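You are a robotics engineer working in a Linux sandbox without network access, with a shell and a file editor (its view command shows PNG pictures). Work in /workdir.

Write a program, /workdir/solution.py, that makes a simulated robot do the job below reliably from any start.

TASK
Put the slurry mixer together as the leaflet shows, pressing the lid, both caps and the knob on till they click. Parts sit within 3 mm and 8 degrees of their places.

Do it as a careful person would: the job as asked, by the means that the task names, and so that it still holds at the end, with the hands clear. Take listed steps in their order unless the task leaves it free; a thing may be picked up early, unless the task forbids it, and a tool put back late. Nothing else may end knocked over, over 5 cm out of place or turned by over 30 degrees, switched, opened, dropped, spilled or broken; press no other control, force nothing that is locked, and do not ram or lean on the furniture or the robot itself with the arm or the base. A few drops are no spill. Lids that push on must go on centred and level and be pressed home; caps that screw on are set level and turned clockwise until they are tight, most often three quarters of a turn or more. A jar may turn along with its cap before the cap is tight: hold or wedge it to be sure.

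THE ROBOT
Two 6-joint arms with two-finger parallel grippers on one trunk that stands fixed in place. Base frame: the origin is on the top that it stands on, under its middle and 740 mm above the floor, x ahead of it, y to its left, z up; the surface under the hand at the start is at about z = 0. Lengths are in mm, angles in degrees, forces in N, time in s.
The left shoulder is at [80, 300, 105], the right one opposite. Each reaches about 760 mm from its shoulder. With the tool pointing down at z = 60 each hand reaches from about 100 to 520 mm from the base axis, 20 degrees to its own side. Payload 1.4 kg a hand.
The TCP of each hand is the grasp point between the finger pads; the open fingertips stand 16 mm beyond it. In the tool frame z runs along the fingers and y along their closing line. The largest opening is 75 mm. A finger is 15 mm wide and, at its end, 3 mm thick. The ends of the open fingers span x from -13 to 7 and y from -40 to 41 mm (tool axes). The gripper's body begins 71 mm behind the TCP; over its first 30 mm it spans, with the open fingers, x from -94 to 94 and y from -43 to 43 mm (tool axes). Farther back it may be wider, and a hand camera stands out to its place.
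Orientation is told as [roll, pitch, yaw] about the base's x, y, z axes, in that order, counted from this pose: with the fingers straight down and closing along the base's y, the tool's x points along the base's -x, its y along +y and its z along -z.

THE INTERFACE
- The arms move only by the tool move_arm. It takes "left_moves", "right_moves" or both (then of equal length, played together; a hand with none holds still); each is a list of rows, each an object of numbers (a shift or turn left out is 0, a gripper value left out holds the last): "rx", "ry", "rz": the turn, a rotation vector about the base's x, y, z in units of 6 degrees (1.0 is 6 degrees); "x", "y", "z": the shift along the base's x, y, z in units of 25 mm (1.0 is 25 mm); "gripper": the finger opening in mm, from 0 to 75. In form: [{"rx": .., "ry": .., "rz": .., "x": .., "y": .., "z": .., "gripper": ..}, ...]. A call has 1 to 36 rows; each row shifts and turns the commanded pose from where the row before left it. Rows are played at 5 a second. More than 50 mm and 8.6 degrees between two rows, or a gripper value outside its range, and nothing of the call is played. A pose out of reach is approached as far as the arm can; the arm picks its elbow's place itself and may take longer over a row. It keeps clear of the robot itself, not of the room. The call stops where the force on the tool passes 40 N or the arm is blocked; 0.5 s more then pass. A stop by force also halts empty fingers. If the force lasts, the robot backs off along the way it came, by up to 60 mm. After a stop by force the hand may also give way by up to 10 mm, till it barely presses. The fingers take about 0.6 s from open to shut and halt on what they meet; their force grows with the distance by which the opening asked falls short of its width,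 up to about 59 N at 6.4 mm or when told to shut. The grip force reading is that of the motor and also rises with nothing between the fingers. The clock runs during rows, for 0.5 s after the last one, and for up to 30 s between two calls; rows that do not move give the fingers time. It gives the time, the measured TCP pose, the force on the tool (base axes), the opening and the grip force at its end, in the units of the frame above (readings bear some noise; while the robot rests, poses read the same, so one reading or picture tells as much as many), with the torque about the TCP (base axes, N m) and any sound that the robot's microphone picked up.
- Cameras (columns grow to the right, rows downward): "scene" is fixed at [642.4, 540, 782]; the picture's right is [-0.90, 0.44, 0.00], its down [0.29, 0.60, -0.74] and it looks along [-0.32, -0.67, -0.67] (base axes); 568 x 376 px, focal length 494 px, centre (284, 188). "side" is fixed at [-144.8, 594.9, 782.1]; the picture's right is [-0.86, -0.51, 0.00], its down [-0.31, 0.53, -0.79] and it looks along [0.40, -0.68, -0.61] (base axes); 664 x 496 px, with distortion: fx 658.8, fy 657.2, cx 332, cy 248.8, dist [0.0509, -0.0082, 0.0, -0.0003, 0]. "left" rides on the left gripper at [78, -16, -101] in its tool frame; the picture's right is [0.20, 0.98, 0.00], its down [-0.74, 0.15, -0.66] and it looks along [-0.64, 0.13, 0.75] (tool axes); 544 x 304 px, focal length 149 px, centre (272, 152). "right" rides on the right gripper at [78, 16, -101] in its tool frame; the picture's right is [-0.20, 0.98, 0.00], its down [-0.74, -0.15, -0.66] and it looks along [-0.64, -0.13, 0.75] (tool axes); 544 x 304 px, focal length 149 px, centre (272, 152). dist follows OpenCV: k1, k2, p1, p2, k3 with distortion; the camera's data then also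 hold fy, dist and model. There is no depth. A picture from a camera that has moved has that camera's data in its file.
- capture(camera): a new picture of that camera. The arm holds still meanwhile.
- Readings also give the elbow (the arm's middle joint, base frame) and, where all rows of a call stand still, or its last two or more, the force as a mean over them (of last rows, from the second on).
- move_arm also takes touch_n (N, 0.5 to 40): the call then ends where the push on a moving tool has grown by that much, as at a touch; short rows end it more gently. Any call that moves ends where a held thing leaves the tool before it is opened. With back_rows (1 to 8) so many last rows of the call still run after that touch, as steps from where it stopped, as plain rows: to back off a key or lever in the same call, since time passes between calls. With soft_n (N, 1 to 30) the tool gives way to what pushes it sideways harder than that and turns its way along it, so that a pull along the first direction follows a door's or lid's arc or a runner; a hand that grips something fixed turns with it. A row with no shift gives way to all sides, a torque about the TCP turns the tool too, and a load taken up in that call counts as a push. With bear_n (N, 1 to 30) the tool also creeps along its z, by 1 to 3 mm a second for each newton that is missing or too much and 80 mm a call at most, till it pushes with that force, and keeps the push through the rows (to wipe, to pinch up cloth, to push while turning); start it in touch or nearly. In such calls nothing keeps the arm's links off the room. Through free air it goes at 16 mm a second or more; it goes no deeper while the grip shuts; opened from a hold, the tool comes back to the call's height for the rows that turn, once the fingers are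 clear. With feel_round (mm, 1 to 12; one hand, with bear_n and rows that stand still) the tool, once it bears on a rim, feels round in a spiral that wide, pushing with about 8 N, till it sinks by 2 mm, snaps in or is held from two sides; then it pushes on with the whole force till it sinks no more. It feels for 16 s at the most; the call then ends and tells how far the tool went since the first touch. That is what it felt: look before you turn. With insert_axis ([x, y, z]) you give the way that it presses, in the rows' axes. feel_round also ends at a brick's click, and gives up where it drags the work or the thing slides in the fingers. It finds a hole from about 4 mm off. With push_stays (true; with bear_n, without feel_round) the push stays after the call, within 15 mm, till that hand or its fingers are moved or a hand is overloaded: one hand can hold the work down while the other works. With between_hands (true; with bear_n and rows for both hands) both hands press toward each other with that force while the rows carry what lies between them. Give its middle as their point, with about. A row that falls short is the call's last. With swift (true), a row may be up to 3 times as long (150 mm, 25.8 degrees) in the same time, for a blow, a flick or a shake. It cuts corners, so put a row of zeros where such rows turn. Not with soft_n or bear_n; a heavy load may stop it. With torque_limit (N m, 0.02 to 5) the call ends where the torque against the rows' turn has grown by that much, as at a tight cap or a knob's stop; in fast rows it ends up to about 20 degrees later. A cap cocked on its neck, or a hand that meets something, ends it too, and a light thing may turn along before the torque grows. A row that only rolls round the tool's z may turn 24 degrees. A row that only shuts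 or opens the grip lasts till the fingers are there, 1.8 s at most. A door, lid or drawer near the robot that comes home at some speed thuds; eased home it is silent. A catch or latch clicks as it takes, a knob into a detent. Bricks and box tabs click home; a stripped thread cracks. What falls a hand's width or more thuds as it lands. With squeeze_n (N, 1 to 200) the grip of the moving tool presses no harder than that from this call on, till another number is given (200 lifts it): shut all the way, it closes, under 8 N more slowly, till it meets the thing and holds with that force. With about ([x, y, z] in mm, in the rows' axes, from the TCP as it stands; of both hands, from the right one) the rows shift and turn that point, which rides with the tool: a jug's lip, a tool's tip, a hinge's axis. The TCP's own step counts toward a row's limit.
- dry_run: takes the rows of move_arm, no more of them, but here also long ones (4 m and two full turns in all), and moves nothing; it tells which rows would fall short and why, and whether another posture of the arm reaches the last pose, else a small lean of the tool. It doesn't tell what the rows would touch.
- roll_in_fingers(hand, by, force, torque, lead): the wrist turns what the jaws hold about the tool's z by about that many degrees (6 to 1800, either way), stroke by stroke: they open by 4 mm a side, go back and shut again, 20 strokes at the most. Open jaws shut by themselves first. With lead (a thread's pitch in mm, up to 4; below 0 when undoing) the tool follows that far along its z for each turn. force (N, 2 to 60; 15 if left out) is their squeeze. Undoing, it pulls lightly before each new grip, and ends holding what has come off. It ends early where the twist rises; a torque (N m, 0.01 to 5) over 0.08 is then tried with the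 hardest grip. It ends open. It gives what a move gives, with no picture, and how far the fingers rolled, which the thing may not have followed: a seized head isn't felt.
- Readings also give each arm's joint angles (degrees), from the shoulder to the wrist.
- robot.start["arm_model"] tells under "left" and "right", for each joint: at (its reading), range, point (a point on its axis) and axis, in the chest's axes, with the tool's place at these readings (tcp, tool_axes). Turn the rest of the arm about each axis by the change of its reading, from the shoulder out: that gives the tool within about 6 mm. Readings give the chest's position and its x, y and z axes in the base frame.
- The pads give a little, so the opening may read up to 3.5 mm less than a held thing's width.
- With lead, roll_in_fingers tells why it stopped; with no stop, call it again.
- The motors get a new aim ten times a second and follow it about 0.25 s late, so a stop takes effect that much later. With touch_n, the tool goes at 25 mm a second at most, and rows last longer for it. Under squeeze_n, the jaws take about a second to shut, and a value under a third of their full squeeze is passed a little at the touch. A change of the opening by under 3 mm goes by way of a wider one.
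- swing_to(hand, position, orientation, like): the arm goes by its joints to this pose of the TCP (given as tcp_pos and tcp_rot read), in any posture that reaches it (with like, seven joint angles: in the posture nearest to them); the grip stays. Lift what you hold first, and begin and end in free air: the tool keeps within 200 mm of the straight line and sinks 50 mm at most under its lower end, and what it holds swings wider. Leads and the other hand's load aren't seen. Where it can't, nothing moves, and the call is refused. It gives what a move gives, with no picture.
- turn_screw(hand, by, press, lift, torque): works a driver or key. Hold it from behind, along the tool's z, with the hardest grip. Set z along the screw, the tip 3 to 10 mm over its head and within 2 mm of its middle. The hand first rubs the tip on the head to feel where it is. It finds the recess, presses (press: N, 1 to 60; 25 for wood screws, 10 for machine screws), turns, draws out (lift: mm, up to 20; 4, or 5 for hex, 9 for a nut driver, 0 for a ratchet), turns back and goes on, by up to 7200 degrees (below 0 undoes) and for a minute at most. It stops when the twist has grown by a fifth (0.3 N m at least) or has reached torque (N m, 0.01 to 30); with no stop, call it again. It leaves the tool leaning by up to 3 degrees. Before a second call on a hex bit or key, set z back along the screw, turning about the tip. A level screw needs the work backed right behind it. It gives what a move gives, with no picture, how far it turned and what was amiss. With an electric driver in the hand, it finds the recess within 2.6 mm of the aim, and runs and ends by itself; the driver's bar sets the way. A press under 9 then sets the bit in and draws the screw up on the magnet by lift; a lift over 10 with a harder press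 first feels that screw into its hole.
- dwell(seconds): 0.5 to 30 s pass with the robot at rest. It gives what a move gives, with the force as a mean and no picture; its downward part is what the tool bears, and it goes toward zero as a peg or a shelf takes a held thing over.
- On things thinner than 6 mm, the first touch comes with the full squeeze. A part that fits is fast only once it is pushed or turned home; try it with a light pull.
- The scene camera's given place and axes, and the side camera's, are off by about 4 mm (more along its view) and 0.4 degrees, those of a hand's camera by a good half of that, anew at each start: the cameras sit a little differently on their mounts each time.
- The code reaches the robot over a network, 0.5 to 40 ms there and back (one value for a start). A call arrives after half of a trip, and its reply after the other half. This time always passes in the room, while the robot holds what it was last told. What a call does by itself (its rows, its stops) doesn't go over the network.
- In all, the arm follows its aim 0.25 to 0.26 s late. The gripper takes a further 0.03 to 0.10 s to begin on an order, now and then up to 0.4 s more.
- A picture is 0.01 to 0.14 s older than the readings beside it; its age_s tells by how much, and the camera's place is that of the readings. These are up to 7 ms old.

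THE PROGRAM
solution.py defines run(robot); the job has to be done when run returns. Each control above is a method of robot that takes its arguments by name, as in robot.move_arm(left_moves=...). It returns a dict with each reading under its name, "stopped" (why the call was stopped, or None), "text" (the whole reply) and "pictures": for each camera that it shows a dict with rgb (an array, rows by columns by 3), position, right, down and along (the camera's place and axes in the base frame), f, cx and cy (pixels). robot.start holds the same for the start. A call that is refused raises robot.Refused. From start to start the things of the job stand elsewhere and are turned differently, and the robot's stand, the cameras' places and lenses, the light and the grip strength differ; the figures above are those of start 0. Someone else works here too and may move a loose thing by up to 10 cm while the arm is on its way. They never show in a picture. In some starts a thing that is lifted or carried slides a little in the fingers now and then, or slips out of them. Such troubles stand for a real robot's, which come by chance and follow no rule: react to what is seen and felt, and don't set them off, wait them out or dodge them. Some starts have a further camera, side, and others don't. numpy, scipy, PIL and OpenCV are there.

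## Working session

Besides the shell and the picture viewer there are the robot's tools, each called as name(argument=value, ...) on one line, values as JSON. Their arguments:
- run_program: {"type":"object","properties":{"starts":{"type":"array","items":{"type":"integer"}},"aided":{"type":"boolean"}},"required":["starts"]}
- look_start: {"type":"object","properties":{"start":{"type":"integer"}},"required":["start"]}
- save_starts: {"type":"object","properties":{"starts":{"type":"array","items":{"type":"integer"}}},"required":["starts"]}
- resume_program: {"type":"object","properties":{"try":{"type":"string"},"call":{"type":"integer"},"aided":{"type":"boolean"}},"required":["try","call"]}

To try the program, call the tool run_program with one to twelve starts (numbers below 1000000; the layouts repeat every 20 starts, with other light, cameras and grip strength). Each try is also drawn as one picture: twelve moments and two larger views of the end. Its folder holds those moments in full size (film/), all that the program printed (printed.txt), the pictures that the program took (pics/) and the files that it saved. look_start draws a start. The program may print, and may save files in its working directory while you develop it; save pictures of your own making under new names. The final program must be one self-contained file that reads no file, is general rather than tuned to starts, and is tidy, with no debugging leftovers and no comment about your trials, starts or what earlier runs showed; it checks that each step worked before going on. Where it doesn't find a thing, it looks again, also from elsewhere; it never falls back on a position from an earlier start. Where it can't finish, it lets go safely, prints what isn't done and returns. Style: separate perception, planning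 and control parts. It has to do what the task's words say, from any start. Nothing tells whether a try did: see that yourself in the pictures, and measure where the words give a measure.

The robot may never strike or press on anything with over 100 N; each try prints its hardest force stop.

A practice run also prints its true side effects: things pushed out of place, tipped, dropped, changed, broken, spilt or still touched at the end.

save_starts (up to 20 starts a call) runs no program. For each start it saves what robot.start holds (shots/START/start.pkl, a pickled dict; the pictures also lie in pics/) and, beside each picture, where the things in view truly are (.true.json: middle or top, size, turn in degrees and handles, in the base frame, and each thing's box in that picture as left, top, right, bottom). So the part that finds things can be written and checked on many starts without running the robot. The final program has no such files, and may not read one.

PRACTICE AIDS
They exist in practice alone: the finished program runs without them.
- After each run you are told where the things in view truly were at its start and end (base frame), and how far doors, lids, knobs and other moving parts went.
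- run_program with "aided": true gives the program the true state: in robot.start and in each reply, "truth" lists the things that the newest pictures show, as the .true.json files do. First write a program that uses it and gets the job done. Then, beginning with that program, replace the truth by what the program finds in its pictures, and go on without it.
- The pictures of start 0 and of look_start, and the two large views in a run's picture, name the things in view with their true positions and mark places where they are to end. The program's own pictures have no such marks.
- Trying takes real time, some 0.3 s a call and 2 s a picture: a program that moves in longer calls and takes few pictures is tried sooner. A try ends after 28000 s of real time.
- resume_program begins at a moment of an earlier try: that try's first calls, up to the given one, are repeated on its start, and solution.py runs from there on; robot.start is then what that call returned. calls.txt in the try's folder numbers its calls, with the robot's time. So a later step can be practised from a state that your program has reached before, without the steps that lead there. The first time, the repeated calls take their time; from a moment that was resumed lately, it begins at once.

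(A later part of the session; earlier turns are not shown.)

```bash
cd /workdir && wc -l m/*.py && cat m/a_geom.py m/b_shapes.py
```

```text
  127 m/a_geom.py
  216 m/b_shapes.py
  193 m/c_build.py
  317 m/d_view.py
  110 m/e_find.py
  176 m/f_scene.py
  259 m/g_plan.py
  144 m/h_control.py
  398 m/i_job.py
   64 m/z_dev.py
 2004 total
"""Puts the slurry mixer together.

The right hand fetches and fits the parts while the left hand's camera watches from the side.
The arms' readings are off by millimetres, so the program first measures those errors on the
parts themselves, and it lines up and checks every step by sight.
"""

import itertools
import re
from collections import namedtuple
from dataclasses import make_dataclass

import cv2
import numpy as np
from scipy.spatial import ConvexHull
from scipy.spatial.distance import cdist
from scipy.spatial.transform import Rotation


class Setback(Exception):
    """A step did not work out, and has to be looked at and tried again."""


class Lost(Setback):
    """A thing is not where it was thought to be."""


class Stuck(Exception):
    """The job cannot be finished."""


# ======================================================================
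# Geometry. Poses are 4 x 4 matrices, lengths are mm, angles degrees.
# ======================================================================

UP = np.array([0.0, 0.0, 1.0])
FINGERS_DOWN = np.diag([-1.0, 1.0, -1.0])
norm = np.linalg.norm


def unit(v):
    return v / (norm(v, axis=-1, keepdims=True) + 1e-12)


def wrap(angle, period=360.0):
    return (angle + period / 2) % period - period / 2


def bearing(v):
    return np.degrees(np.arctan2(v[..., 1], v[..., 0]))


def heading(angle):
    angle = np.radians(angle)
    return np.stack([np.cos(angle), np.sin(angle), 0 * angle], -1)


def rot(vector):
    """Rotation matrices of rotation vectors."""
    vector = np.radians(np.asarray(vector, float))
    if vector.ndim == 1:
        return cv2.Rodrigues(vector)[0]
    return Rotation.from_rotvec(vector.reshape(-1, 3)).as_matrix().reshape(vector.shape + (3,))


def pose(position=(0, 0, 0), rotation=np.eye(3)):
    result = np.zeros(np.broadcast_shapes(np.shape(position)[:-1], rotation.shape[:-2]) + (4, 4))
    result[..., :3, :3], result[..., :3, 3], result[..., 3, 3] = rotation, position, 1
    return result


def upright(position, yaw=0.0):
    return pose(position, rot(np.multiply.outer(yaw, UP)))


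def turned(yaw):
    return upright((0, 0, 0), yaw)


def hand_pose(position, yaw, tilt):
    """Fingers closing on a level line, and pointing ahead by tilt from straight down."""
    return upright(position, yaw) @ pose(rotation=rot(np.multiply.outer(tilt, [0, -1, 0])) @ FINGERS_DOWN)


def inverse(frame):
    return np.linalg.inv(frame)


def apply(frame, points):
    points = np.asarray(points, float)
    shift = frame[..., :3, 3] if points.ndim == 1 else frame[..., None, :3, 3]
    return points @ np.swapaxes(frame[..., :3, :3], -1, -2) + shift


def twist(six):
    """Pose made of a shift and a rotation vector."""
    six = np.asarray(six, float)
    return pose(six[..., :3], rot(six[..., 3:]))


def difference(start, end):
    """The shift and the rotation vector, in base axes, that lead from one pose to another."""
    turn = Rotation.from_matrix(end[..., :3, :3] @ np.swapaxes(start[..., :3, :3], -1, -2))
    return np.concatenate([end[..., :3, 3] - start[..., :3, 3], np.degrees(turn.as_rotvec())], -1)


def between(start, end, shares):
    steps = np.multiply.outer(shares, difference(start, end))
    return pose(start[:3, 3] + steps[..., :3], rot(steps[..., 3:]) @ start[:3, :3])


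def shifted(frame, by):
    return pose(frame[..., :3, 3] + by, frame[..., :3, :3])


def raised(frame, by):
    return shifted(frame, np.multiply.outer(by, UP))


def yaw_of(frame):
    return bearing(frame[..., :3, 0])


def lean_of(frame):
    return np.degrees(np.arccos(np.clip(frame[..., 2, 2], -1, 1)))


# ======================================================================
# Models: the parts
# ======================================================================

class Shape:
    """A rigid thing's edges, the convex solids that hide what lies behind it, and its bulk.

    An edge sample is a point, a direction and a radius. With a radius it stands for
    the outline of a round bar about that point, which depends on the point of view.
    """

    def __init__(self):
        self.samples = np.zeros((0, 7))
        self.solids = []
        self.tubes = []

    def _add(self, points, directions, radius=0.0):
        directions = np.broadcast_to(unit(np.asarray(directions, float)), points.shape)
        rows = np.c_[points, directions, np.full(len(points), radius)]
        self.samples = np.r_[self.samples, rows]
        return self

    def circle(self, radius, z, at=(0, 0), arc=(0, 360)):
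        count = int(np.radians(arc[1] - arc[0]) * min(radius / 2.4, 10)) + 1
        angles = arc[0] + (np.arange(count) + 0.5) / count * (arc[1] - arc[0])
        return self._add(radius * heading(angles) + (*at, z), heading(angles + 90))

    def line(self, start, end, radius=0.0):
        start, end = np.array(start, float), np.array(end, float)
        count = int(np.clip(norm(end - start) / 2.2, 1, 24))
        points = start + np.outer((np.arange(count) + 0.8) / (count + 0.6), end - start)
        for r in (radius, -radius) if radius else (0.0,):
            self._add(points, end - start, r)
        return self

    def square(self, side, z):
        corners = side / np.sqrt(2) * heading(np.arange(45, 360, 90)) + z * UP
        for k in range(4):
            self.line(corners[k - 1], corners[k])
        return self

    def solid(self, corners):
        corners = np.array(corners, float)
        planes = np.unique(ConvexHull(corners).equations.round(4), axis=0)
        middle = corners.mean(0)
        self.solids.append((planes, middle, norm(corners - middle, axis=1).max(), corners))
        return self

    def prism(self, outline, low, high):
        return self.solid(np.r_[outline + low * UP, outline + high * UP])

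    def bulk(self, radius, low, high, at=(0, 0), bore=-1e3):
        self.tubes.append((*at, bore, radius, low, high))
        return self

    def drum(self, radius, low, high, at=(0, 0)):
        self.circle(radius, low, at).circle(radius, high, at).line((*at, low), (*at, high), radius)
        self.prism(radius * heading(np.arange(0, 360, 15)) + (*at, 0), low, high)
        return self.bulk(radius, low, high, at)

    def corners(self):
        return np.concatenate([solid[3] for solid in self.solids])

    def edges_from(self, eye):
        """Points and directions of all edges for an eye at this place in the shape's frame."""
        points, along, radius = self.samples[:, :3], self.samples[:, 3:6], self.samples[:, 6:]
        across = eye - points
        across = across - along * np.sum(across * along, 1, keepdims=True)
        sine = np.minimum(abs(radius) / (norm(across, axis=1, keepdims=True) + 1e-9), 1.0)
        across = unit(across)
        offset = abs(radius) * sine * across + radius * np.sqrt(1 - sine ** 2) * np.cross(along, across)
        return points + offset, along, sine[:, 0] < 0.95

    def hides(self, points, eye, margin):
        """Which points lie behind a solid, grown by margin. All in the shape's frame."""
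        hidden = np.zeros(len(points), bool)
        rays = unit(points - eye)
        for planes, middle, reach, _ in self.solids:
            miss = norm(middle - eye) ** 2 - (rays @ (middle - eye)) ** 2
            near = np.flatnonzero(~hidden & (miss < (reach + 3) ** 2))
            if not len(near):
                continue
            at_point = points[near] @ planes[:, :3].T + planes[:, 3] - margin
            slope = (planes[:, :3] @ eye + planes[:, 3] - margin) - at_point
            crossing = -at_point / np.where(abs(slope) < 1e-9, 1e-9, slope)
            enters = np.where(slope <= -1e-9, crossing, 0.0).max(1).clip(0)
            leaves = np.where(slope > -1e-9, crossing, 1.0).min(1).clip(max=1)
            hidden[near] = enters < leaves
        return hidden

    def distance(self, points):
        """How far points in the shape's frame are from its bulk; below zero inside."""
        nearest = np.inf
        for x, y, bore, radius, low, high in self.tubes:
            out = np.hypot(points[..., 0] - x, points[..., 1] - y)
            out = np.maximum(out - radius, bore - out)
            over = np.maximum(points[..., 2] - high, low - points[..., 2])
            gap = np.hypot(out.clip(0), over.clip(0)) + np.maximum(out, over).clip(max=0)
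            nearest = np.minimum(nearest, gap)
        return nearest


SQUARE_HOLE = 9.0
SHAFT_FOOT, SHAFT_TOP = -18.0, 135.0       # from the underside of its collar
AXIS, SPOUT, CRANK_PIN = (0.0, 0.0), (0.0, -34.0), (42.0, 0.0)


def jug_shape():
    jug = Shape().circle(47.8, 0.8).circle(44.5, 3.0).circle(47.4, 110.0).circle(44.5, 110.0)
    jug.line((0, 0, 8), (0, 0, 108), 47.4).prism(47 * heading(np.arange(0, 360, 15)), 0.8, 3.0)
    jug.drum(10.1, 3.0, 23.7).circle(4.5, 23.7).bulk(48, 0, 110, bore=44.5)
    jug.line((79.4, 0, 42), (79.4, 0, 84), 5.6)
    for z in (26.4, 96.6):
        jug.line((52, 0, z), (68, 0, z), 5.6).solid(list(itertools.product((48, 78), (-4, 4), (z - 4, z + 4))))
    for x in (55, 67, 79):
        jug.bulk(8, 20, 103, (x, 0))
    return jug.prism(6 * heading(np.arange(0, 360, 45)) + (79.4, 0, 0), 30, 93)


def shaft_shape():
    shaft = Shape().drum(4.0, SHAFT_FOOT + 0.6, 0.3).drum(8.6, 0.3, 4.2)
    bar = 4 * np.sqrt(2) * heading(np.arange(45, 360, 90))
    tip = 0.45 * bar + SHAFT_TOP * UP
    for corner, end in zip(bar, tip):
        shoulder = corner + (SHAFT_TOP - 4) * UP
        shaft.line(corner + 5 * UP, corner + 90 * UP).line(corner + 90 * UP, shoulder).line(shoulder, end)
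    shaft.solid(np.r_[bar + 4 * UP, bar + (SHAFT_TOP - 4) * UP, tip])
    return shaft.square(3.6, SHAFT_TOP).bulk(5.5, 0, SHAFT_TOP)


def beater_shape():
    beater = Shape().drum(8.5, 0.8, 29.8).square(SQUARE_HOLE, 29.8)
    bend = [(26.3 + 7.75 * x, 9.5 + 7.75 * z) for x, z, _ in heading(np.arange(-90, 91, 30))]
    loop = [(10, 2.0), *bend, (10, 17.0)]
    for arm in heading(np.arange(0, 360, 90)):
        for (r0, z0), (r1, z1) in zip(loop, loop[1:]):
            beater.line(r0 * arm + z0 * UP, r1 * arm + z1 * UP, 1.8)
        for r in (14, 23, 33):
            beater.bulk(2 + r / 16, 0, 18.5, r * arm[:2])
    return beater


def crank_shape():
    crank = Shape().drum(10.7, 0.8, 12.0).square(SQUARE_HOLE, 12.0).drum(2.8, 7.5, 24.0, CRANK_PIN)
    for z in (0.8, 7.5):
        crank.line((10, 7, z), (43.3, 7, z)).line((10, -7, z), (43.3, -7, z))
        crank.circle(7, z, (43.3, 0), (-90, 90))
    for x in (16, 25, 34, 43):
        crank.bulk(7.5, 0, 7.5, (x, 0))
    end = 7 * heading(np.arange(-90, 91, 30)) + (43.3, 0, 0)
    return crank.prism(np.r_[end, [(0, 7, 0), (0, -7, 0)]], 0.8, 7.5)


def lid_shape():
    lid = Shape().drum(48.6, 6.6, 12.2).drum(14.0, 12.2, 24.9).circle(9.3, 24.9)
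    return lid.drum(6.4, 12.2, 18.7, SPOUT).circle(4.6, 18.7, SPOUT).bulk(44.5, 0, 7)


# Ranges of hue, saturation and brightness, with the table's colour taken as white.
Paint = namedtuple("Paint", "hue saturation brightness")
ANY_HUE = (0, 360)
CLEAR = Paint(ANY_HUE, (0, 1), (0, 9))
BLACK = Paint(ANY_HUE, (0, 0.35), (0, 0.68))
WHITE = Paint(ANY_HUE, (0, 0.2), (0.75, 9))
METAL = Paint(ANY_HUE, (0, 0.3), (0.2, 9))
WOOD = Paint((22, 40), (0.25, 0.62), (0.55, 9))
TEAL = Paint((160, 195), (0.35, 1), (0.15, 9))
BLUE = Paint((208, 238), (0.35, 1), (0.2, 9))
ORANGE = Paint((8, 26), (0.48, 1), (0.4, 9))
YELLOW = Paint((35, 54), (0.42, 1), (0.35, 9))

# Where a part is held: between which heights, how wide it is there, and about which upright line.
Waist = namedtuple("Waist", "low high width at", defaults=[AXIS])
# core: points that show the paint from any side. period: the turn after which it looks the same.
Kind = make_dataclass("Kind", "name shape paint core period height waist".split(), eq=False)


def ring(radius, z):
    return radius * heading(np.arange(0, 360, 45)) + z * UP


JUG = Kind("jug", jug_shape(), CLEAR, ring(7, 20), 360, 110, None)
STAND = Kind("shaft stand", Shape().drum(27.9, 0.8, 21.5), WOOD, ring(20, 15), 0, 22, None)
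SHAFT = Kind("shaft", shaft_shape(), METAL, np.outer(range(10, 130, 15), UP), 90, 135, Waist(92, 135, 8))
BEATER = Kind("beater", beater_shape(), BLACK, ring(4, 18), 90, 30, Waist(17, 30, 17))
SPACER = Kind("spacer", Shape().drum(8.7, 0.8, 11.8).square(SQUARE_HOLE, 11.8),
              YELLOW, ring(6, 5), 90, 12, Waist(0, 12, 17))
LID = Kind("lid", lid_shape(), TEAL, ring(25, 10), 360, 26, Waist(12, 26, 28))
SPOUT_CAP = Kind("spout cap", Shape().drum(10.35, 0.8, 14.2), BLUE, ring(5, 8), 0, 15, Waist(0, 15, 21))
BUSH = Kind("bush", Shape().drum(8.85, 0.8, 14.0).drum(12.3, 14.0, 23.4).square(SQUARE_HOLE, 23.4),
            WHITE, ring(8.5, 20), 90, 24, Waist(12.5, 24, 24))
CRANK = Kind("crank", crank_shape(), METAL, ring(3, 4) + (25, 0, 0), 360, 24, Waist(7.5, 24, 6, CRANK_PIN))
SHAFT_CAP = Kind("shaft cap", Shape().drum(10.15, 0.8, 14.1), BLACK, ring(5, 8), 0, 15, Waist(0, 15, 21))
KNOB = Kind("knob", Shape().drum(10.6, 0.8, 26.4), ORANGE, ring(5, 14), 0, 28, Waist(8, 28, 22))

# A gate is a place where a part has to be lined up: on which part's axis, and from
# which height to which the part's own origin then goes down there.
Gate = namedtuple("Gate", "host at touch through")
# seat: the part's place in its host's frame. play: how far it can be off that once it sits.
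Step = namedtuple("Step", "kind host seat play gates clicks")
SNUG = [0.15, 0.15, 0.3, 0.3, 0.3, 1.5]
OVER_SHAFT = Gate(SHAFT, AXIS, SHAFT_TOP, SHAFT_TOP - 16)
STEPS = [
    Step(SHAFT, JUG, (0, 0, 24), [0.3, 0.3, 0.2, 1.5, 1.5, 6], [Gate(JUG, AXIS, 42, 24)], False),
    Step(BEATER, SHAFT, (0, 0, 4.3), SNUG, [OVER_SHAFT], False),
    Step(SPACER, SHAFT, (0, 0, 34.7), SNUG, [OVER_SHAFT], False),
    Step(BEATER, SHAFT, (0, 0, 46.4), SNUG, [OVER_SHAFT], False),
    Step(LID, JUG, (0, 0, 102.5), SNUG, [OVER_SHAFT, Gate(JUG, AXIS, 110, 102.5)], True),
    Step(SPOUT_CAP, LID, (*SPOUT, 12.5), SNUG, [Gate(LID, SPOUT, 19, 12.5)], True),
    Step(BUSH, SHAFT, (0, 0, 90.5), SNUG, [OVER_SHAFT, Gate(LID, AXIS, 25, 12)], False),
    Step(CRANK, SHAFT, (0, 0, 114.5), [0.2, 0.2, 0.3, 0.5, 3, 2], [Gate(SHAFT, AXIS, SHAFT_TOP, 115)], False),
    Step(SHAFT_CAP, SHAFT, (0, 0, 126.5), SNUG, [Gate(SHAFT, AXIS, SHAFT_TOP, 127)], True),
    Step(KNOB, CRANK, (*CRANK_PIN, 7.5), SNUG, [Gate(CRANK, CRANK_PIN, 24, 8)], True),
]
```

```bash
cd /workdir && cat m/g_plan.py
```

```text
# ======================================================================
# Planning: free space and paths
# ======================================================================

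MAST = Shape().bulk(50, 0, 85).bulk(16, 0, 2000)        # the camera post on the base's origin
CLUTTER = 50.0                                          # how high other things beside the parts may be


def gap_to_bar(points, start, end):
    bar = (end - start)[..., None, :]
    points = points - start[..., None, :]
    share = (np.sum(points * bar, -1) / np.sum(bar * bar, -1)).clip(0, 1)
    return norm(points - share[..., None] * bar, axis=-1)


def arm_balls(arm, q, tool_balls):
    """Centres and radii of balls that fill the hand (these first) and the arm, for a stack of postures."""
    links = arm.links(q)
    _, shoulder, elbow, fore, wrist, _ = arm.kinematics.points
    centres = np.concatenate([apply(arm.pose_at(q), tool_balls[:, :3]),
                              apply(links[:, 3], [wrist + (58, 0, 0)]),
                              apply(links[:, 2], np.linspace(fore, elbow + (50, 0, 60), 5)),
                              apply(links[:, 1], np.linspace(elbow, shoulder, 6))], 1)
    return centres, np.r_[tool_balls[:, 3], [42.0] * 12]


class Space:
    """The room that an arm has, with the things and the other arm where they now are."""

    def __init__(self, scene, arm, openings=(), ignore=(), other_at=None):
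        self.arm, self.fence, self.yard = arm, scene.fence, scene.yard()
        other = scene.other(arm)
        self.hand = np.unique(np.concatenate([hand_balls(opening, arm.mount[:3, 3])
                                              for opening in openings or [arm.opening]]), axis=0)
        self.berth = 20.0 if other_at is None else 40.0
        things = [t for t in scene.things if t not in ignore]
        self.obstacles = [(t.shape, inverse(t.frame())) for t in things if t.parent is not arm]
        loads = [np.pad(apply(t.local(), t.shape.samples[::3, :3]), ((0, 0), (0, 1)))
                 for t in things if t.parent is arm]
        self.balls = np.concatenate([self.hand, *loads])
        other_at = other.q[None] if other_at is None else other_at
        centres, radii = arm_balls(other, other_at, hand_balls(other.opening, other.mount[:3, 3]))
        self.other = centres.reshape(-1, 3), np.tile(radii, len(other_at))

    def _from_own_arm(self, centres):
        """A lenient measure, since the robot's dry run has the last word on this."""
        hand, foot = centres[:, :len(self.hand)], self.arm.kinematics.foot
        gaps = np.minimum(gap_to_bar(hand, centres[:, -1], centres[:, -6]) - 42,
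                          gap_to_bar(hand, foot, foot + 110 * UP) - 48)
        return (gaps - self.hand[:, 3] + 8 * (self.hand[:, 0] > 20)).min(1) / 2

    def _from_robot(self, centres, radii):
        gaps = (MAST.distance(centres) - radii).min(1) - 4
        for k in np.flatnonzero(cdist(centres[:, 0], self.other[0]).min(1) < 330):
            apart = cdist(centres[k], self.other[0]) - radii[:, None] - self.other[1]
            gaps[k] = min(gaps[k], apart.min() - self.berth)
        return gaps

    def _from_things(self, centres, radii):
        x, z = centres[..., 0], centres[..., 2]
        outside = (centres[..., :2] @ self.yard[:, :2].T + self.yard[:, 2]).max(-1)
        gaps = [(self.fence - x) * 0.87 + z * 0.5, np.where(radii > 5, z, 2 * z + 25),
                np.maximum(z - CLUTTER, 65 - outside)]
        gaps += [shape.distance(apply(into, centres)) for shape, into in self.obstacles]
        return (np.min(gaps, 0) - radii).min(1)

    def clearance(self, q):
        """Distance to the nearest thing, for a stack of postures; -99 where the arm cannot go at all."""
        result = np.full(len(q), -99.0)
        able = self.arm.kinematics.room(q) > 2.5
        if able.any():
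            centres, radii = arm_balls(self.arm, q[able], self.balls)
            gaps = np.minimum(self._from_things(centres[:, :-6], radii[:-6]), self._from_own_arm(centres))
            result[able] = np.where(self._from_robot(centres, radii) > 0, gaps, -99)
        return result

    def slack(self, path, margin):
        """By how much a path keeps more than the margin, which shrinks toward ends that are near things."""
        gaps = self.clearance(path)
        tips = self.arm.pose_at(path)[:, :3, 3]
        needs = [max(gaps[end], 0) - 2 + 0.15 * norm(tips - tips[end], axis=1) for end in (0, -1)]
        leaving = np.minimum.accumulate(gaps < 0) & (norm(tips - tips[0], axis=1) < 25)
        return np.min(gaps - np.minimum(np.min(needs, 0), margin), where=~leaving, initial=99)

    def paths(self, goal):
        """Free paths from where the arm is, the shortest first."""
        if self.clearance(goal[None])[0] < -2:
            return
        random, start = np.random.default_rng(0), self.arm.q
        lift = np.array([0, -0.25, -1, 0, 0, 0])
        routes = [[start, goal]]
        for a, b in itertools.product((0, 8, 16, 28, 42, 60), repeat=2):
            routes.append([start, start + a * lift, goal + b * lift, goal])
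        for _ in range(120):
            vias = [end + random.uniform(0, 60) * lift + random.normal(size=6) * (8, 10, 6, 12, 12, 25)
                    for end in (start, goal)]
            routes.append([start, *self.arm.kinematics.within(vias, 4), goal])
        routes.sort(key=lambda route: norm(np.diff(route, axis=0), axis=1).sum())
        for margin, route in itertools.product((28, 14), routes):
            legs = [np.linspace(a, b, int(norm((b - a) * (1, 1, 1, 0.7, 0.6, 0.4)) / 2) + 2)
                    for a, b in zip(route, route[1:])]
            path = np.concatenate(legs)
            if self.slack(np.r_[path[::5], path[-1:]], margin) > 0 and self.slack(path, margin) > 0:
                yield path


# ======================================================================
# Planning: seats, grasps and viewpoints
# ======================================================================

SPREAD = 16.0                           # how much wider than a part the fingers open to take it
HOVER = 50.0                            # how far above a grasp the hand comes in
LOWEST_GRIP = 95.0                      # how low the fingertips go into the jug beside the shaft
AT_EASE = 25.0                          # the rating of a hand pose with room all round
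YAWS = np.arange(0, 360, 7.5)

# hold: the hand's pose in the part's frame. place: the part's pose where it is taken, its seat if final.
Move = namedtuple("Move", "score hold place final")


def seat_of(scene, step):
    """Where a part is to end, turned as the leaflet shows it."""
    host, yaw = scene.the(step.host).frame(), yaw_of(scene.the(JUG).frame())
    if step.host is SHAFT:
        yaw += wrap(yaw_of(host) - yaw, 90)
    return upright(apply(host, step.seat), yaw)


def heights_of(scene, step):
    """How far above its seat a part is let go, and how far above it it has to come in."""
    seat, gate = seat_of(scene, step)[2, 3], step.gates[0]
    lowest = max(LOWEST_GRIP - step.kind.waist.low - 2.5 - seat, 0)
    highest = max(scene.the(gate.host).position[2] + gate.touch, JUG.height - SHAFT_FOOT) + 28 - seat
    return lowest, highest


def aim_at(scene, part, gate, height):
    """The hand's pose that has the held part on a gate's axis at this height."""
    host = scene.the(gate.host).frame()
    if part.kind is LID:
        host = pose(apply(host, height * UP) - height * UP, scene.the(JUG).frame()[:3, :3])
    turn = yaw_of(inverse(host) @ part.frame())
    if part.kind.period:
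        turn -= wrap(turn, 360 if part.kind is LID else 90)
    return host @ upright((*gate.at, height), turn) @ inverse(part.local())


def offset_from(scene, part, gate):
    """Where the held part's leading end is, from the gate's mouth."""
    end = SHAFT_FOOT * (part.kind is SHAFT)
    seen = inverse(scene.the(gate.host).frame()) @ part.frame()
    return apply(seen, end * UP) - (*gate.at, gate.touch + end)


def crank_amiss(scene):
    """The turn that brings the crank over the jug's handle."""
    return wrap(yaw_of(scene.the(JUG).frame()) - yaw_of(scene.the(CRANK).frame()))


def hover(arm, frames, lift):
    """Hand poses lifted straight up, but curving outward where the arm's own shoulder is in the way."""
    out = (frames[..., :3, 3] - arm.kinematics.foot) * (1, 1, 0)
    cramped = np.clip((150 - norm(out, axis=-1, keepdims=True)) / 60, 0, 1)
    lift = np.asarray(lift, float)[..., None]
    return shifted(frames, lift * UP + unit(out) * cramped * lift ** 2 / HOVER)


def grasps_of(kind, lens):
    """Hand poses in a part's frame, and how good each is in itself."""
    yaws, tilts = (a.ravel() for a in np.meshgrid(YAWS, np.arange(-35, 56, 5)))
    frames = hand_pose((*kind.waist.at, 0), yaws, tilts) @ pose(-PAD)
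    tips = apply(frames, [(FINGER[0, 1], 0, 16), (FINGER[0, 2], 0, 16)])[..., 2].min(1)
    frames = raised(frames, kind.waist.low + 2.5 - tips)
    keep = {SHAFT: yaws % 90 == 0, BEATER: abs(yaws % 90 - 45) <= 15}.get(kind, True)
    for spread in (6, SPREAD):
        balls = hand_balls(kind.waist.width + spread, lens)
        keep = keep & ((kind.shape.distance(apply(frames, balls[:, :3])) - balls[:, 3]).min(1) > 0)
    return frames[keep], -0.15 * abs(tilts[keep] - 25)


def ease(space, frames, lifts, least=1.0):
    """How comfortably the hand can stand at each of these poses and at some heights above them."""
    stack, arm, scores = frames.reshape(-1, 4, 4), space.arm, []
    _, distinct, index = np.unique(stack.round(2) + 0.0, axis=0, return_index=True, return_inverse=True)
    for lift in lifts:
        q = arm.joints_for(hover(arm, stack[distinct], lift))
        gap, room = space.clearance(q), np.minimum(arm.kinematics.room(q), (q[:, 2] - Kinematics.STRETCHED) / 2)
        strain = abs(q[:, 4:] - (90, 0)) @ (0.06, 0.02)
        strain += 1.5 * (12 - gap).clip(0) + 15 * (1 - np.sqrt(room.clip(0, 14) / 14))
        scores.append(np.where((gap > least) & (room > least + 1.5), AT_EASE - strain, -np.inf))
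    return np.min(scores, 0)[index].reshape(frames.shape[:-2])


def free_spots(scene, part):
    """Handy places on the table where the part can be put down, the best first."""
    spots = np.array([(a + b) / 2 for a, b in itertools.combinations_with_replacement(scene.homes, 2)])
    gaps = np.min([t.shape.distance(apply(inverse(t.frame()), spots + 15 * UP))
                   for t in scene.things if t is not part], 0)
    gaps = gaps - norm(part.shape.samples[:, :2] - part.kind.waist.at, axis=1).max()
    merit = gaps.clip(max=35) - 0.15 * abs(norm(spots - scene.right.kinematics.foot, axis=1) - 280)
    return [spots[k] for k in np.argsort(-merit) if gaps[k] > 8]


def moves_for(scene, part, step, detour=16):
    """Ways to hold a part and take it on, the best first.

    It goes to its seat where one hold suits both places. Otherwise it is first put down
    on a free spot, turned the right way, to be taken anew from there; that costs `detour`.
    """
    arm, seat = scene.right, seat_of(scene, step)
    space = Space(scene, arm, [part.kind.waist.width + spread for spread in (-2, SPREAD)], [part])
    lowest, highest = heights_of(scene, step)
    seats = seat @ turned(YAWS[YAWS % (part.kind.period or 7.5) == 0])
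    grasps, merit = grasps_of(part.kind, arm.mount[:3, 3])
    seating = ease(space, seats @ grasps[:, None], (lowest + 8, highest))
    onward = merit + seating.max(1)
    if part.parent is arm:
        holds, taking = inverse(part.local())[None], np.zeros(1)
        seating = ease(space, seats @ holds[:, None], (lowest + 8, highest - 20), -1)
    else:
        holds, taking = grasps, merit + ease(space, part.frame() @ grasps, (0, HOVER / 2, HOVER))
    options = [(seats, seating, True)]
    for spot in free_spots(scene, part)[:2] if part.kind is not SHAFT else ():
        places = upright(spot, YAWS) @ inverse(pose((*part.kind.waist.at, 0)))
        taking_again = ease(space, places @ grasps[:, None], (0, HOVER))
        putting = taking_again if holds is grasps else ease(space, places @ holds[:, None], (0, HOVER))
        options.append((places, putting + (taking_again + onward[:, None]).max(0) - 2 * AT_EASE - detour, False))
    moves = []
    for places, scores, final in options:
        moves += [Move(score, hold, places[k], final)
                  for score, hold, k in zip(taking + scores.max(1), holds, scores.argmax(1)) if score > -99]
    return sorted(moves, key=lambda move: -move.score)


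def viewpoints(space, points, across, screens, random):
    """Postures from which the hand's camera sees these points well, the best first.

    The view is wanted across the given bearing, and past the screens: shapes with their poses.
    """
    arm, count = space.arm, 18000
    toward, dip, far = random.uniform((0, 15, 150), (360, 45, 340), (count, 3)).T
    eyes = points.mean(0) + far[:, None] * (np.outer(heading(dip)[:, 1], UP) - heading(toward) * heading(dip)[:, :1])
    frames = hand_pose(eyes, toward + random.uniform(-65, 65, count), random.uniform(-5, 45, count))
    frames = frames @ pose(-arm.mount[:3, 3])
    seen = apply(inverse(frames @ arm.mount), points)
    right, down = np.moveaxis(seen[..., :2] / seen[..., 2:].clip(1), -1, 0)
    shown = np.all((abs(right) < 1.45) & (abs(down) < 0.85) & (down < 0.9 * abs(right) - 0.4), 1)
    q = arm.joints_for(frames)
    cost = far / 170 + 0.002 * abs(q - arm.q).max(1) + 0.01 * abs(abs(wrap(toward - across, 180)) - 75)
    picks = np.flatnonzero(shown & (arm.kinematics.room(q) > 6) & (frames[:, 2, 3] > 85))
    batches = np.array_split(picks[np.argsort(cost[picks])], 12)
    free = (k for batch in batches for k in batch[space.clearance(q[batch]) > 25])
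    picks = np.fromiter(itertools.islice(free, 40), int)
    for k, (shape, frame) in itertools.product(picks, screens):
        into = inverse(frame)
        cost[k] += shape.hides(apply(into, points + 12 * unit(eyes[k] - points)), apply(into, eyes[k]), 4).mean()
    return q[picks[np.argsort(cost[picks])]]
```

```bash
cd /workdir && cat m/i_job.py
```

```text
# ======================================================================
# Control: the job
# ======================================================================

PARKED = np.array([0, -20, 95, 70, 90, 0.0])
# Postures, well above all things, from which the hands' cameras together see the whole work area.
TOUR = {
    "left": [(20, -5, 88, 84, 90, -60), (35, 20, 58, 84, 100, -90), (52, 5, 76, 80, 100, -100),
             (50, 28, 52, 70, 80, -30), (58, 20, 58, 84, 90, 40), (45, -5, 88, 84, 90, 0)],
    "right": [(-10, -5, 88, 84, 90, 0), (-20, -5, 88, 84, 90, -110), (-20, 20, 58, 84, 100, -70),
              (5, 33, 41, 84, 85, -90), (20, -5, 88, 84, 100, -112), (25, -20, 100, 78, 90, -40),
              (10, 20, 58, 84, 90, 10), (35, 25, 52, 84, 80, -30), (58, -5, 88, 84, 95, -20),
              (50, 28, 52, 70, 90, 60), (35, 33, 41, 84, 100, 105), (55, 10, 70, 84, 80, 112),
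              (25, -5, 88, 84, 80, 112)]}
TRIES = 14      # for each step


class Job:
    def __init__(self, robot):
        self.scene = Scene(robot)
        self.hand, self.eye = Arm(robot, self.scene.right), Arm(robot, self.scene.left)
        self.random = np.random.default_rng(0)
        self.home = None            # where the part of the present step was last taken from
        self.last_hold = None       # the hand's pose in the frame of the part that it last let go of
        self.done = []

    # Getting about

    def travel(self, arm, goal, opening=None, stops=()):
        """Go to a posture through free air, and tell whether there was a way."""
        for path in itertools.islice(Space(self.scene, arm.model, opening and [opening]).paths(goal), 3):
            if arm.allows(path, stops):
                arm.glide(path, opening=opening)
                arm.model.drift.value = np.zeros(6)
                return True
        _note('no way', arm.side, goal.round())
        return False

    @staticmethod
    def parked(arm):
        return abs(arm.model.q - PARKED).max() < 3

    def park(self, arm):
        if not (self.parked(arm) or self.travel(arm, PARKED)):
            raise Setback(f"the {arm.side} arm finds no free way back")

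    def withdraw(self):
        """Lift the right hand, and what it holds, clear of the table or of the mixer."""
        scene, arm = self.scene, self.scene.right
        frame, part = arm.frame(), scene.held()
        bottom = part.extent()[:, 2].min() if part else frame[2, 3] - FINGER[0, 0]
        lift = min(HOVER, 2 * HOVER - bottom)
        if norm((frame[:3, 3] - scene.the(JUG).position)[:2]) < 60:
            lift = max(thing.extent()[:, 2].max() for thing in scene.mixer()) + 18 - bottom
        frames = hover(arm, frame, np.linspace(0, lift, 7)[1:])
        frames = frames[np.minimum.accumulate(arm.kinematics.room(arm.joints_for(frames)) > 1.5)]
        if lift > 2 and len(frames):
            self.hand.slide(frames, 7)

    # Looking

    def tour(self, arms, varied):
        """Pictures of the work area from all round."""
        views = []
        for arm in arms:
            for q in TOUR[arm.side]:
                q = q + varied * self.random.uniform(-1, 1, 6) * (9, 0, 0, 0, 8, 3)
                arm.glide(np.linspace(arm.model.q, q, 20), opening=0)
                views.append(self.scene.picture(arm.model))
            arm.glide(np.linspace(arm.model.q, PARKED, 20))
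        return views

    def survey(self):
        for arm in (self.eye, self.hand):
            arm.slide(hand_pose((*arm.model.frame()[:2, 3], 235), 0, 24), 22)
            arm.glide([PARKED], opening=0)
        for attempt in range(3):
            missing = self.scene.take_stock(self.tour((self.eye, self.hand), attempt > 0))
            if not missing:
                return
        raise Stuck("not found: " + ", ".join(kind.name for kind in missing))

    def look_for(self, part):
        """Look round until both the part and the jug are found again."""
        self.park(self.eye)
        self.park(self.hand)
        free = [self.eye] if self.scene.held() else [self.hand, self.eye]
        for attempt in range(3):
            gone = self.scene.update(self.tour(free[:attempt + 1], attempt > 0))
            if part not in gone and self.scene.the(JUG) not in gone:
                return
        raise Stuck("not found: " + ", ".join(thing.kind.name for thing in gone))

    def post_eye(self, points, hand_poses):
        """Bring the left camera to where it sees these points while the right hand takes those poses."""
        scene, arm = self.scene, self.scene.right
        postures = arm.joints_for(hand_poses)
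        space = Space(scene, scene.left, other_at=np.r_[[arm.q], postures[arm.kinematics.room(postures) > 0]])
        across = bearing(points.mean(0) - (arm.frame() @ arm.mount)[:3, 3])
        screens = [(hand_shape(arm.opening), hand_poses[0]), (JUG.shape, scene.the(JUG).frame())]
        if not any(self.travel(self.eye, q) for q in viewpoints(space, points, across, screens, self.random)[:6]):
            raise Setback("the left hand finds no place to watch from")

    def watch(self):
        views = self.scene.look(self.scene.left, self.scene.right)
        self.scene.watch(views)
        return views

    # Taking and carrying

    def approach(self, part, moves, lifts, attempt):
        """Bring the open hand over a part for the best move that the robot allows, and return that move."""
        arm, barred = self.scene.right, []
        inward = max(6 - 2 * attempt, 0) * unit(arm.kinematics.foot - part.position)
        for move in sorted(moves, key=lambda move: attempt / 2 * self.random.normal() - move.score):
            frames = hover(arm, part.frame() @ move.hold, lifts)
            way = arm.joints_for(np.r_[frames, shifted(frames[-1:], inward)])
            if len(barred) < 25 and all(abs(way[-1] - q).max() > 5 for q in barred):
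                _note('grasp', part.kind.name, float(move.score), move.final, 'tilt', round(-np.degrees(np.arcsin(move.hold[2, 0]))), way[-1].round(), arm.joints_for(move.place @ move.hold).round())
                if self.travel(self.hand, way[0], part.kind.waist.width + SPREAD, way):
                    return move
                barred.append(way[-1])
        raise (Lost if attempt % 3 == 2 else Setback)("there is no way to grasp it")

    def fetch(self, part, step, attempt):
        """Pick a part up, and tell whether it can go to its seat in this hold."""
        scene, hand, arm = self.scene, self.hand, self.scene.right
        width, lifts = part.kind.waist.width, np.array([HOVER, 30, 15, 0])
        move = self.approach(part, moves_for(scene, part, step, 16 + 8 * attempt), lifts, attempt)
        for stage in (lifts[1:3], lifts[3:]):
            views = scene.look(arm)
            there = scene.confirm(views, part)
            _snap(views, [part])
            if not there:
                raise Lost("it is not where it was")
            if ease(Space(scene, arm, ignore=[part]), part.frame() @ move.hold, lifts, -3) < -99:
                raise Setback("it has to be grasped another way")
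            frames = hover(arm, part.frame() @ move.hold, stage)
            hand.slide(frames, 3 * len(stage))
            _note('down', difference(frames[-1], arm.frame()))
            hand.settle(frames[-1], 1.5 * len(stage))
        if not width - 4 < hand.grip(0) < width + 2:
            raise Lost("the fingers did not close on it")
        _note('grip', float(arm.opening))
        self.home, local = part.place(), inverse(arm.frame()) @ part.frame()
        middle = apply(local, (*part.kind.waist.at, part.kind.waist.low + 6))
        scene.hold(part, shifted(local, (0, -middle[1], 0)))
        self.withdraw()
        views = scene.look(arm)
        if scene.refit_hold(views) < 0.08:
            hand.slide(hover(arm, frames[-1], lifts[1:]), 4, free=False)
            part.put(*self.home)
            raise Lost("it is not in the fingers")
        _snap(views, [part])
        return move.final

    def carry(self, part, step, final):
        """Take the held part to above its seat or, failing that, to above a free spot."""
        scene, arm = self.scene, self.scene.right
        moves = sorted(moves_for(scene, part, step), key=lambda move: move.final != final)
        if part.kind is not SHAFT:
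            moves.append(Move(0, inverse(part.local()), Thing(part.kind).put(*self.home).frame(), False))
        for move in moves:
            frame = hover(arm, move.place @ move.hold, heights_of(scene, step)[1] if move.final else HOVER)
            if self.travel(self.hand, arm.kinematics.within(arm.joints_for(frame), 3)):
                return move
        raise Setback("there is no way to carry it")

    def set_down(self, part, place):
        scene, arm = self.scene, self.scene.right
        scene.refit_hold(scene.look(arm))
        frame = place @ inverse(part.local())
        self.hand.slide(hover(arm, frame, [30, 8]))
        self.hand.slide(hover(arm, frame, -3), 1.5, free=False)
        resting = upright(part.position * (1, 1, 0), yaw_of(part.frame()))
        self.hand.grip(part.kind.waist.width + SPREAD)
        part.put(resting, LOOSE)
        self.withdraw()

    # Fitting

    def line_up(self, part, gate):
        """Bring the held part to just over a gate, correcting by sight until it is centred."""
        scene, hand = self.scene, self.hand
        for height in (8, 3, 3, 3):
            goal = aim_at(scene, part, gate, gate.touch + height)
            if norm(difference(goal, scene.right.frame())) > 3:
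                hand.slide(goal, 4)
            if height == 3:
                hand.settle(goal, 0.7)
            self.watch()
            _note('lined', offset_from(scene, part, gate), 'miss', difference(goal, hand.model.frame()))
            if height == 3 and norm(offset_from(scene, part, gate)[:2]) < 1.0:
                return

    def thread(self, part, gate):
        scene, hand = self.scene, self.hand
        for _ in range(3):
            self.line_up(part, gate)
            hand.slide(aim_at(scene, part, gate, gate.through - 5), 1.5, free=False)
            _note('in', offset_from(scene, part, gate), hand.reply['right_ft_force'])
            self.watch()
            _note('seen', offset_from(scene, part, gate), _truth(part.kind.name))
            *aside, above = offset_from(scene, part, gate)
            if hand.clicks or (above < -0.4 * (gate.touch - gate.through) and norm(aside) < 5):
                return
            hand.slide(raised(scene.right.frame(), 8 - above), 3, free=False)
        raise Setback("it does not go on")

    def press(self, point, hardest):
        """Press down on a point, harder and harder, until there is a click."""
        hand, q = self.hand, self.scene.right.q
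        for force in range(8, hardest + 1, 6):
            if not hand.clicks:
                hand.push(q, point, -force * UP)
                _note('press', force, hand.reply['right_ft_force'], hand.clicks)
        hand.push(hand.model.q, point, 0 * UP)

    def return_to(self, part):
        """Get ready to touch a part of the mixer again, and return the pose in which it was held."""
        frame = part.frame() @ self.last_hold
        if self.parked(self.eye):
            if not self.travel(self.hand, self.scene.right.joints_for(raised(frame, 35))):
                raise Setback("there is no way back to it")
            self.post_eye(part.position + np.outer([-10, 10, 30], UP), frame[None])
        self.watch()
        return part.frame() @ self.last_hold

    def press_from_above(self, part):
        """Press a part home that has been let go, with the fingertips on its top."""
        hand, frame = self.hand, self.return_to(part)
        top = apply(part.frame(), part.kind.height * UP)
        tip = min(apply(frame, [(x, 0, FINGER[0, 0]) for x in FINGER[0, 1:3]]), key=lambda point: point[2])
        frame = shifted(frame, top - tip)
        hand.slide(raised(frame, 20))
        hand.grip(20 if part.kind is LID else 2)
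        hand.slide(raised(frame, 10), 4)
        hand.settle(raised(frame, 10), 1.0)
        hand.slide(raised(frame, -3), 1.5, free=False)
        self.press(top, 32)
        self.withdraw()
        if not hand.clicks:
            part.put(raised(part.frame(), 2), IN_HAND)
            raise Lost("it did not click")

    def point_crank(self, part, within):
        """Turn the shaft by its crank or by the knob, until the crank stays over the jug's handle."""
        scene, hand, shaft = self.scene, self.hand, self.scene.the(SHAFT)
        for _ in range(4):
            frame = self.return_to(part)
            _note('amiss', float(crank_amiss(scene)), _truth('mixer crank'), _truth('jug'))
            if abs(crank_amiss(scene)) < within:
                return
            hand.slide(raised(frame, [25, 0]), 3, part.kind.waist.width + SPREAD)
            hand.settle(frame, 1.0)
            hand.grip(0)
            for _ in range(3):
                self.watch()
                amiss, axis = crank_amiss(scene), pose(scene.the(CRANK).position)
                _note(' held amiss', float(amiss), _truth('mixer crank'))
                if abs(amiss) < within / 2:
                    break
                turns = axis @ turned(np.linspace(0, amiss, 5)[1:]) @ inverse(axis)
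                hand.slide(turns @ scene.right.frame(), 1.5, free=False)
                shaft.origin = shaft.origin @ turned(amiss)
            hand.grip(part.kind.waist.width + SPREAD)
            self.withdraw()
            within += 0.4
        raise Setback("the crank does not stay over the handle")

    def fit(self, part, step):
        """Put the held part on the mixer, and let go of it there."""
        scene, hand, arm = self.scene, self.hand, self.scene.right
        views = scene.look(arm)
        scene.refit_hold(views)
        scene.watch(views)
        seat, lowest = seat_of(scene, step)[:3, 3], heights_of(scene, step)[0]
        first = step.gates[0]
        mouth = apply(scene.the(first.host).frame(), (*first.at, first.touch))
        at_mouth = aim_at(scene, part, first, first.touch)
        self.post_eye(np.linspace(mouth + 20 * UP, seat - 10 * UP, 5),
                      raised(at_mouth, np.linspace(0, seat[2] + lowest - mouth[2] - 10, 3)))
        views = scene.look(scene.left, arm)
        scene.refit_hold(views)
        scene.watch(views)
        hand.clicks = 0
        for gate in step.gates:
            self.thread(part, gate)
        if step.clicks:
            self.press(part.position, 14 if part.kind is KNOB else 26)
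        if lowest:
            hand.slide(aim_at(scene, part, first, step.seat[2] + lowest), 4, free=False)
        self.let_go(part, step)

    def let_go(self, part, step):
        host = self.scene.the(step.host)
        turn = yaw_of(inverse(host.frame()) @ part.frame())
        if step.host is SHAFT:
            turn -= wrap(turn, 90)
        self.last_hold = inverse(upright(part.position, yaw_of(part.frame()))) @ self.scene.right.frame()
        part.put(upright(step.seat, turn), step.play, host)
        self.hand.grip(part.kind.waist.width + 0.7 * SPREAD)
        self.withdraw()

    def inspect(self, part, slack):
        """Make sure by sight that a part sits, if need be from other sides."""
        for attempt in range(4):
            if attempt or self.parked(self.eye):
                self.post_eye(part.position + np.outer([-10, 10, 30], UP), self.scene.right.frame()[None])
            if self.scene.sits(self.watch(), part, slack):
                return True
        return False

    # The steps

    def regroup(self, part, step, setback):
        """After a setback, get clear and find out where things are."""
        scene, width = self.scene, part.kind.waist.width
        lost = isinstance(setback, Lost)
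        if part is not scene.held():
            self.hand.grip(max(scene.right.opening, width) + 4)
        elif step.clicks and self.hand.clicks:
            self.let_go(part, step)
        elif self.hand.grip(0) < width - 4:
            seat, lost = seat_of(scene, step), True
            if norm((part.position - seat[:3, 3])[:2]) > 6:
                part.put(*self.home)
            else:
                self.let_go(part, step)
        self.withdraw()
        self.park(self.eye)
        if lost:
            self.look_for(part)

    def carry_out(self, step):
        scene, setback = self.scene, None
        part = next(t for t in scene.things if t.kind is step.kind and t not in scene.mixer())
        self.hand.clicks = 0
        for attempt in range(TRIES):
            try:
                if setback:
                    self.regroup(part, step, setback)
                setback, final = None, attempt % 2 == 1
                if part is not scene.held() and part not in scene.mixer():
                    final = self.fetch(part, step, attempt)
                if part is scene.held():
                    move = self.carry(part, step, final)
                    if not move.final:
                        self.set_down(part, move.place)
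                        continue
                    self.fit(part, step)
                if not (self.hand.clicks or self.inspect(part, 10 if step.clicks else 3)):
                    part.put(*self.home)
                    raise Lost("it is not on its seat")
                if step.clicks and not self.hand.clicks:
                    self.press_from_above(part)
                if part.kind in (CRANK, KNOB):
                    self.point_crank(part, 1.5 if part.kind is KNOB else 8)
                _note('placed', part.kind.name, _truth(part.kind.name), _truth('jug'))
                self.park(self.eye)
                self.done.append(step)
                return
            except Setback as trouble:
                print(f"Setback with the {part.kind.name}: {trouble}")
                _note('SETBACK', trouble)
                setback = trouble
        raise Stuck(f"the {part.kind.name} could not be put on")

    def clear_away(self):
        """Put down what is still held, and take both hands out of the way."""
        part = self.scene.held()
        if part:
            self.withdraw()
            move = self.carry(part, STEPS[len(self.done)], False)
            if not move.final:
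                self.set_down(part, move.place)
        self.withdraw()
        self.park(self.eye)
        self.park(self.hand)


def run(robot):
    job = _restore(robot) or Job(robot)
    try:
        if not job.scene.things:
            job.survey()
        for step in STEPS[len(job.done):]:
            _save(job)
            job.carry_out(step)
        print("The mixer is put together.")
    except (Setback, Stuck) as trouble:
        print(f"Stopped: {trouble}. Not put on: " + ", ".join(step.kind.name for step in STEPS[len(job.done):]))
    try:
        job.clear_away()
    except Setback as trouble:
        print(f"The hands could not be put away: {trouble}")
```

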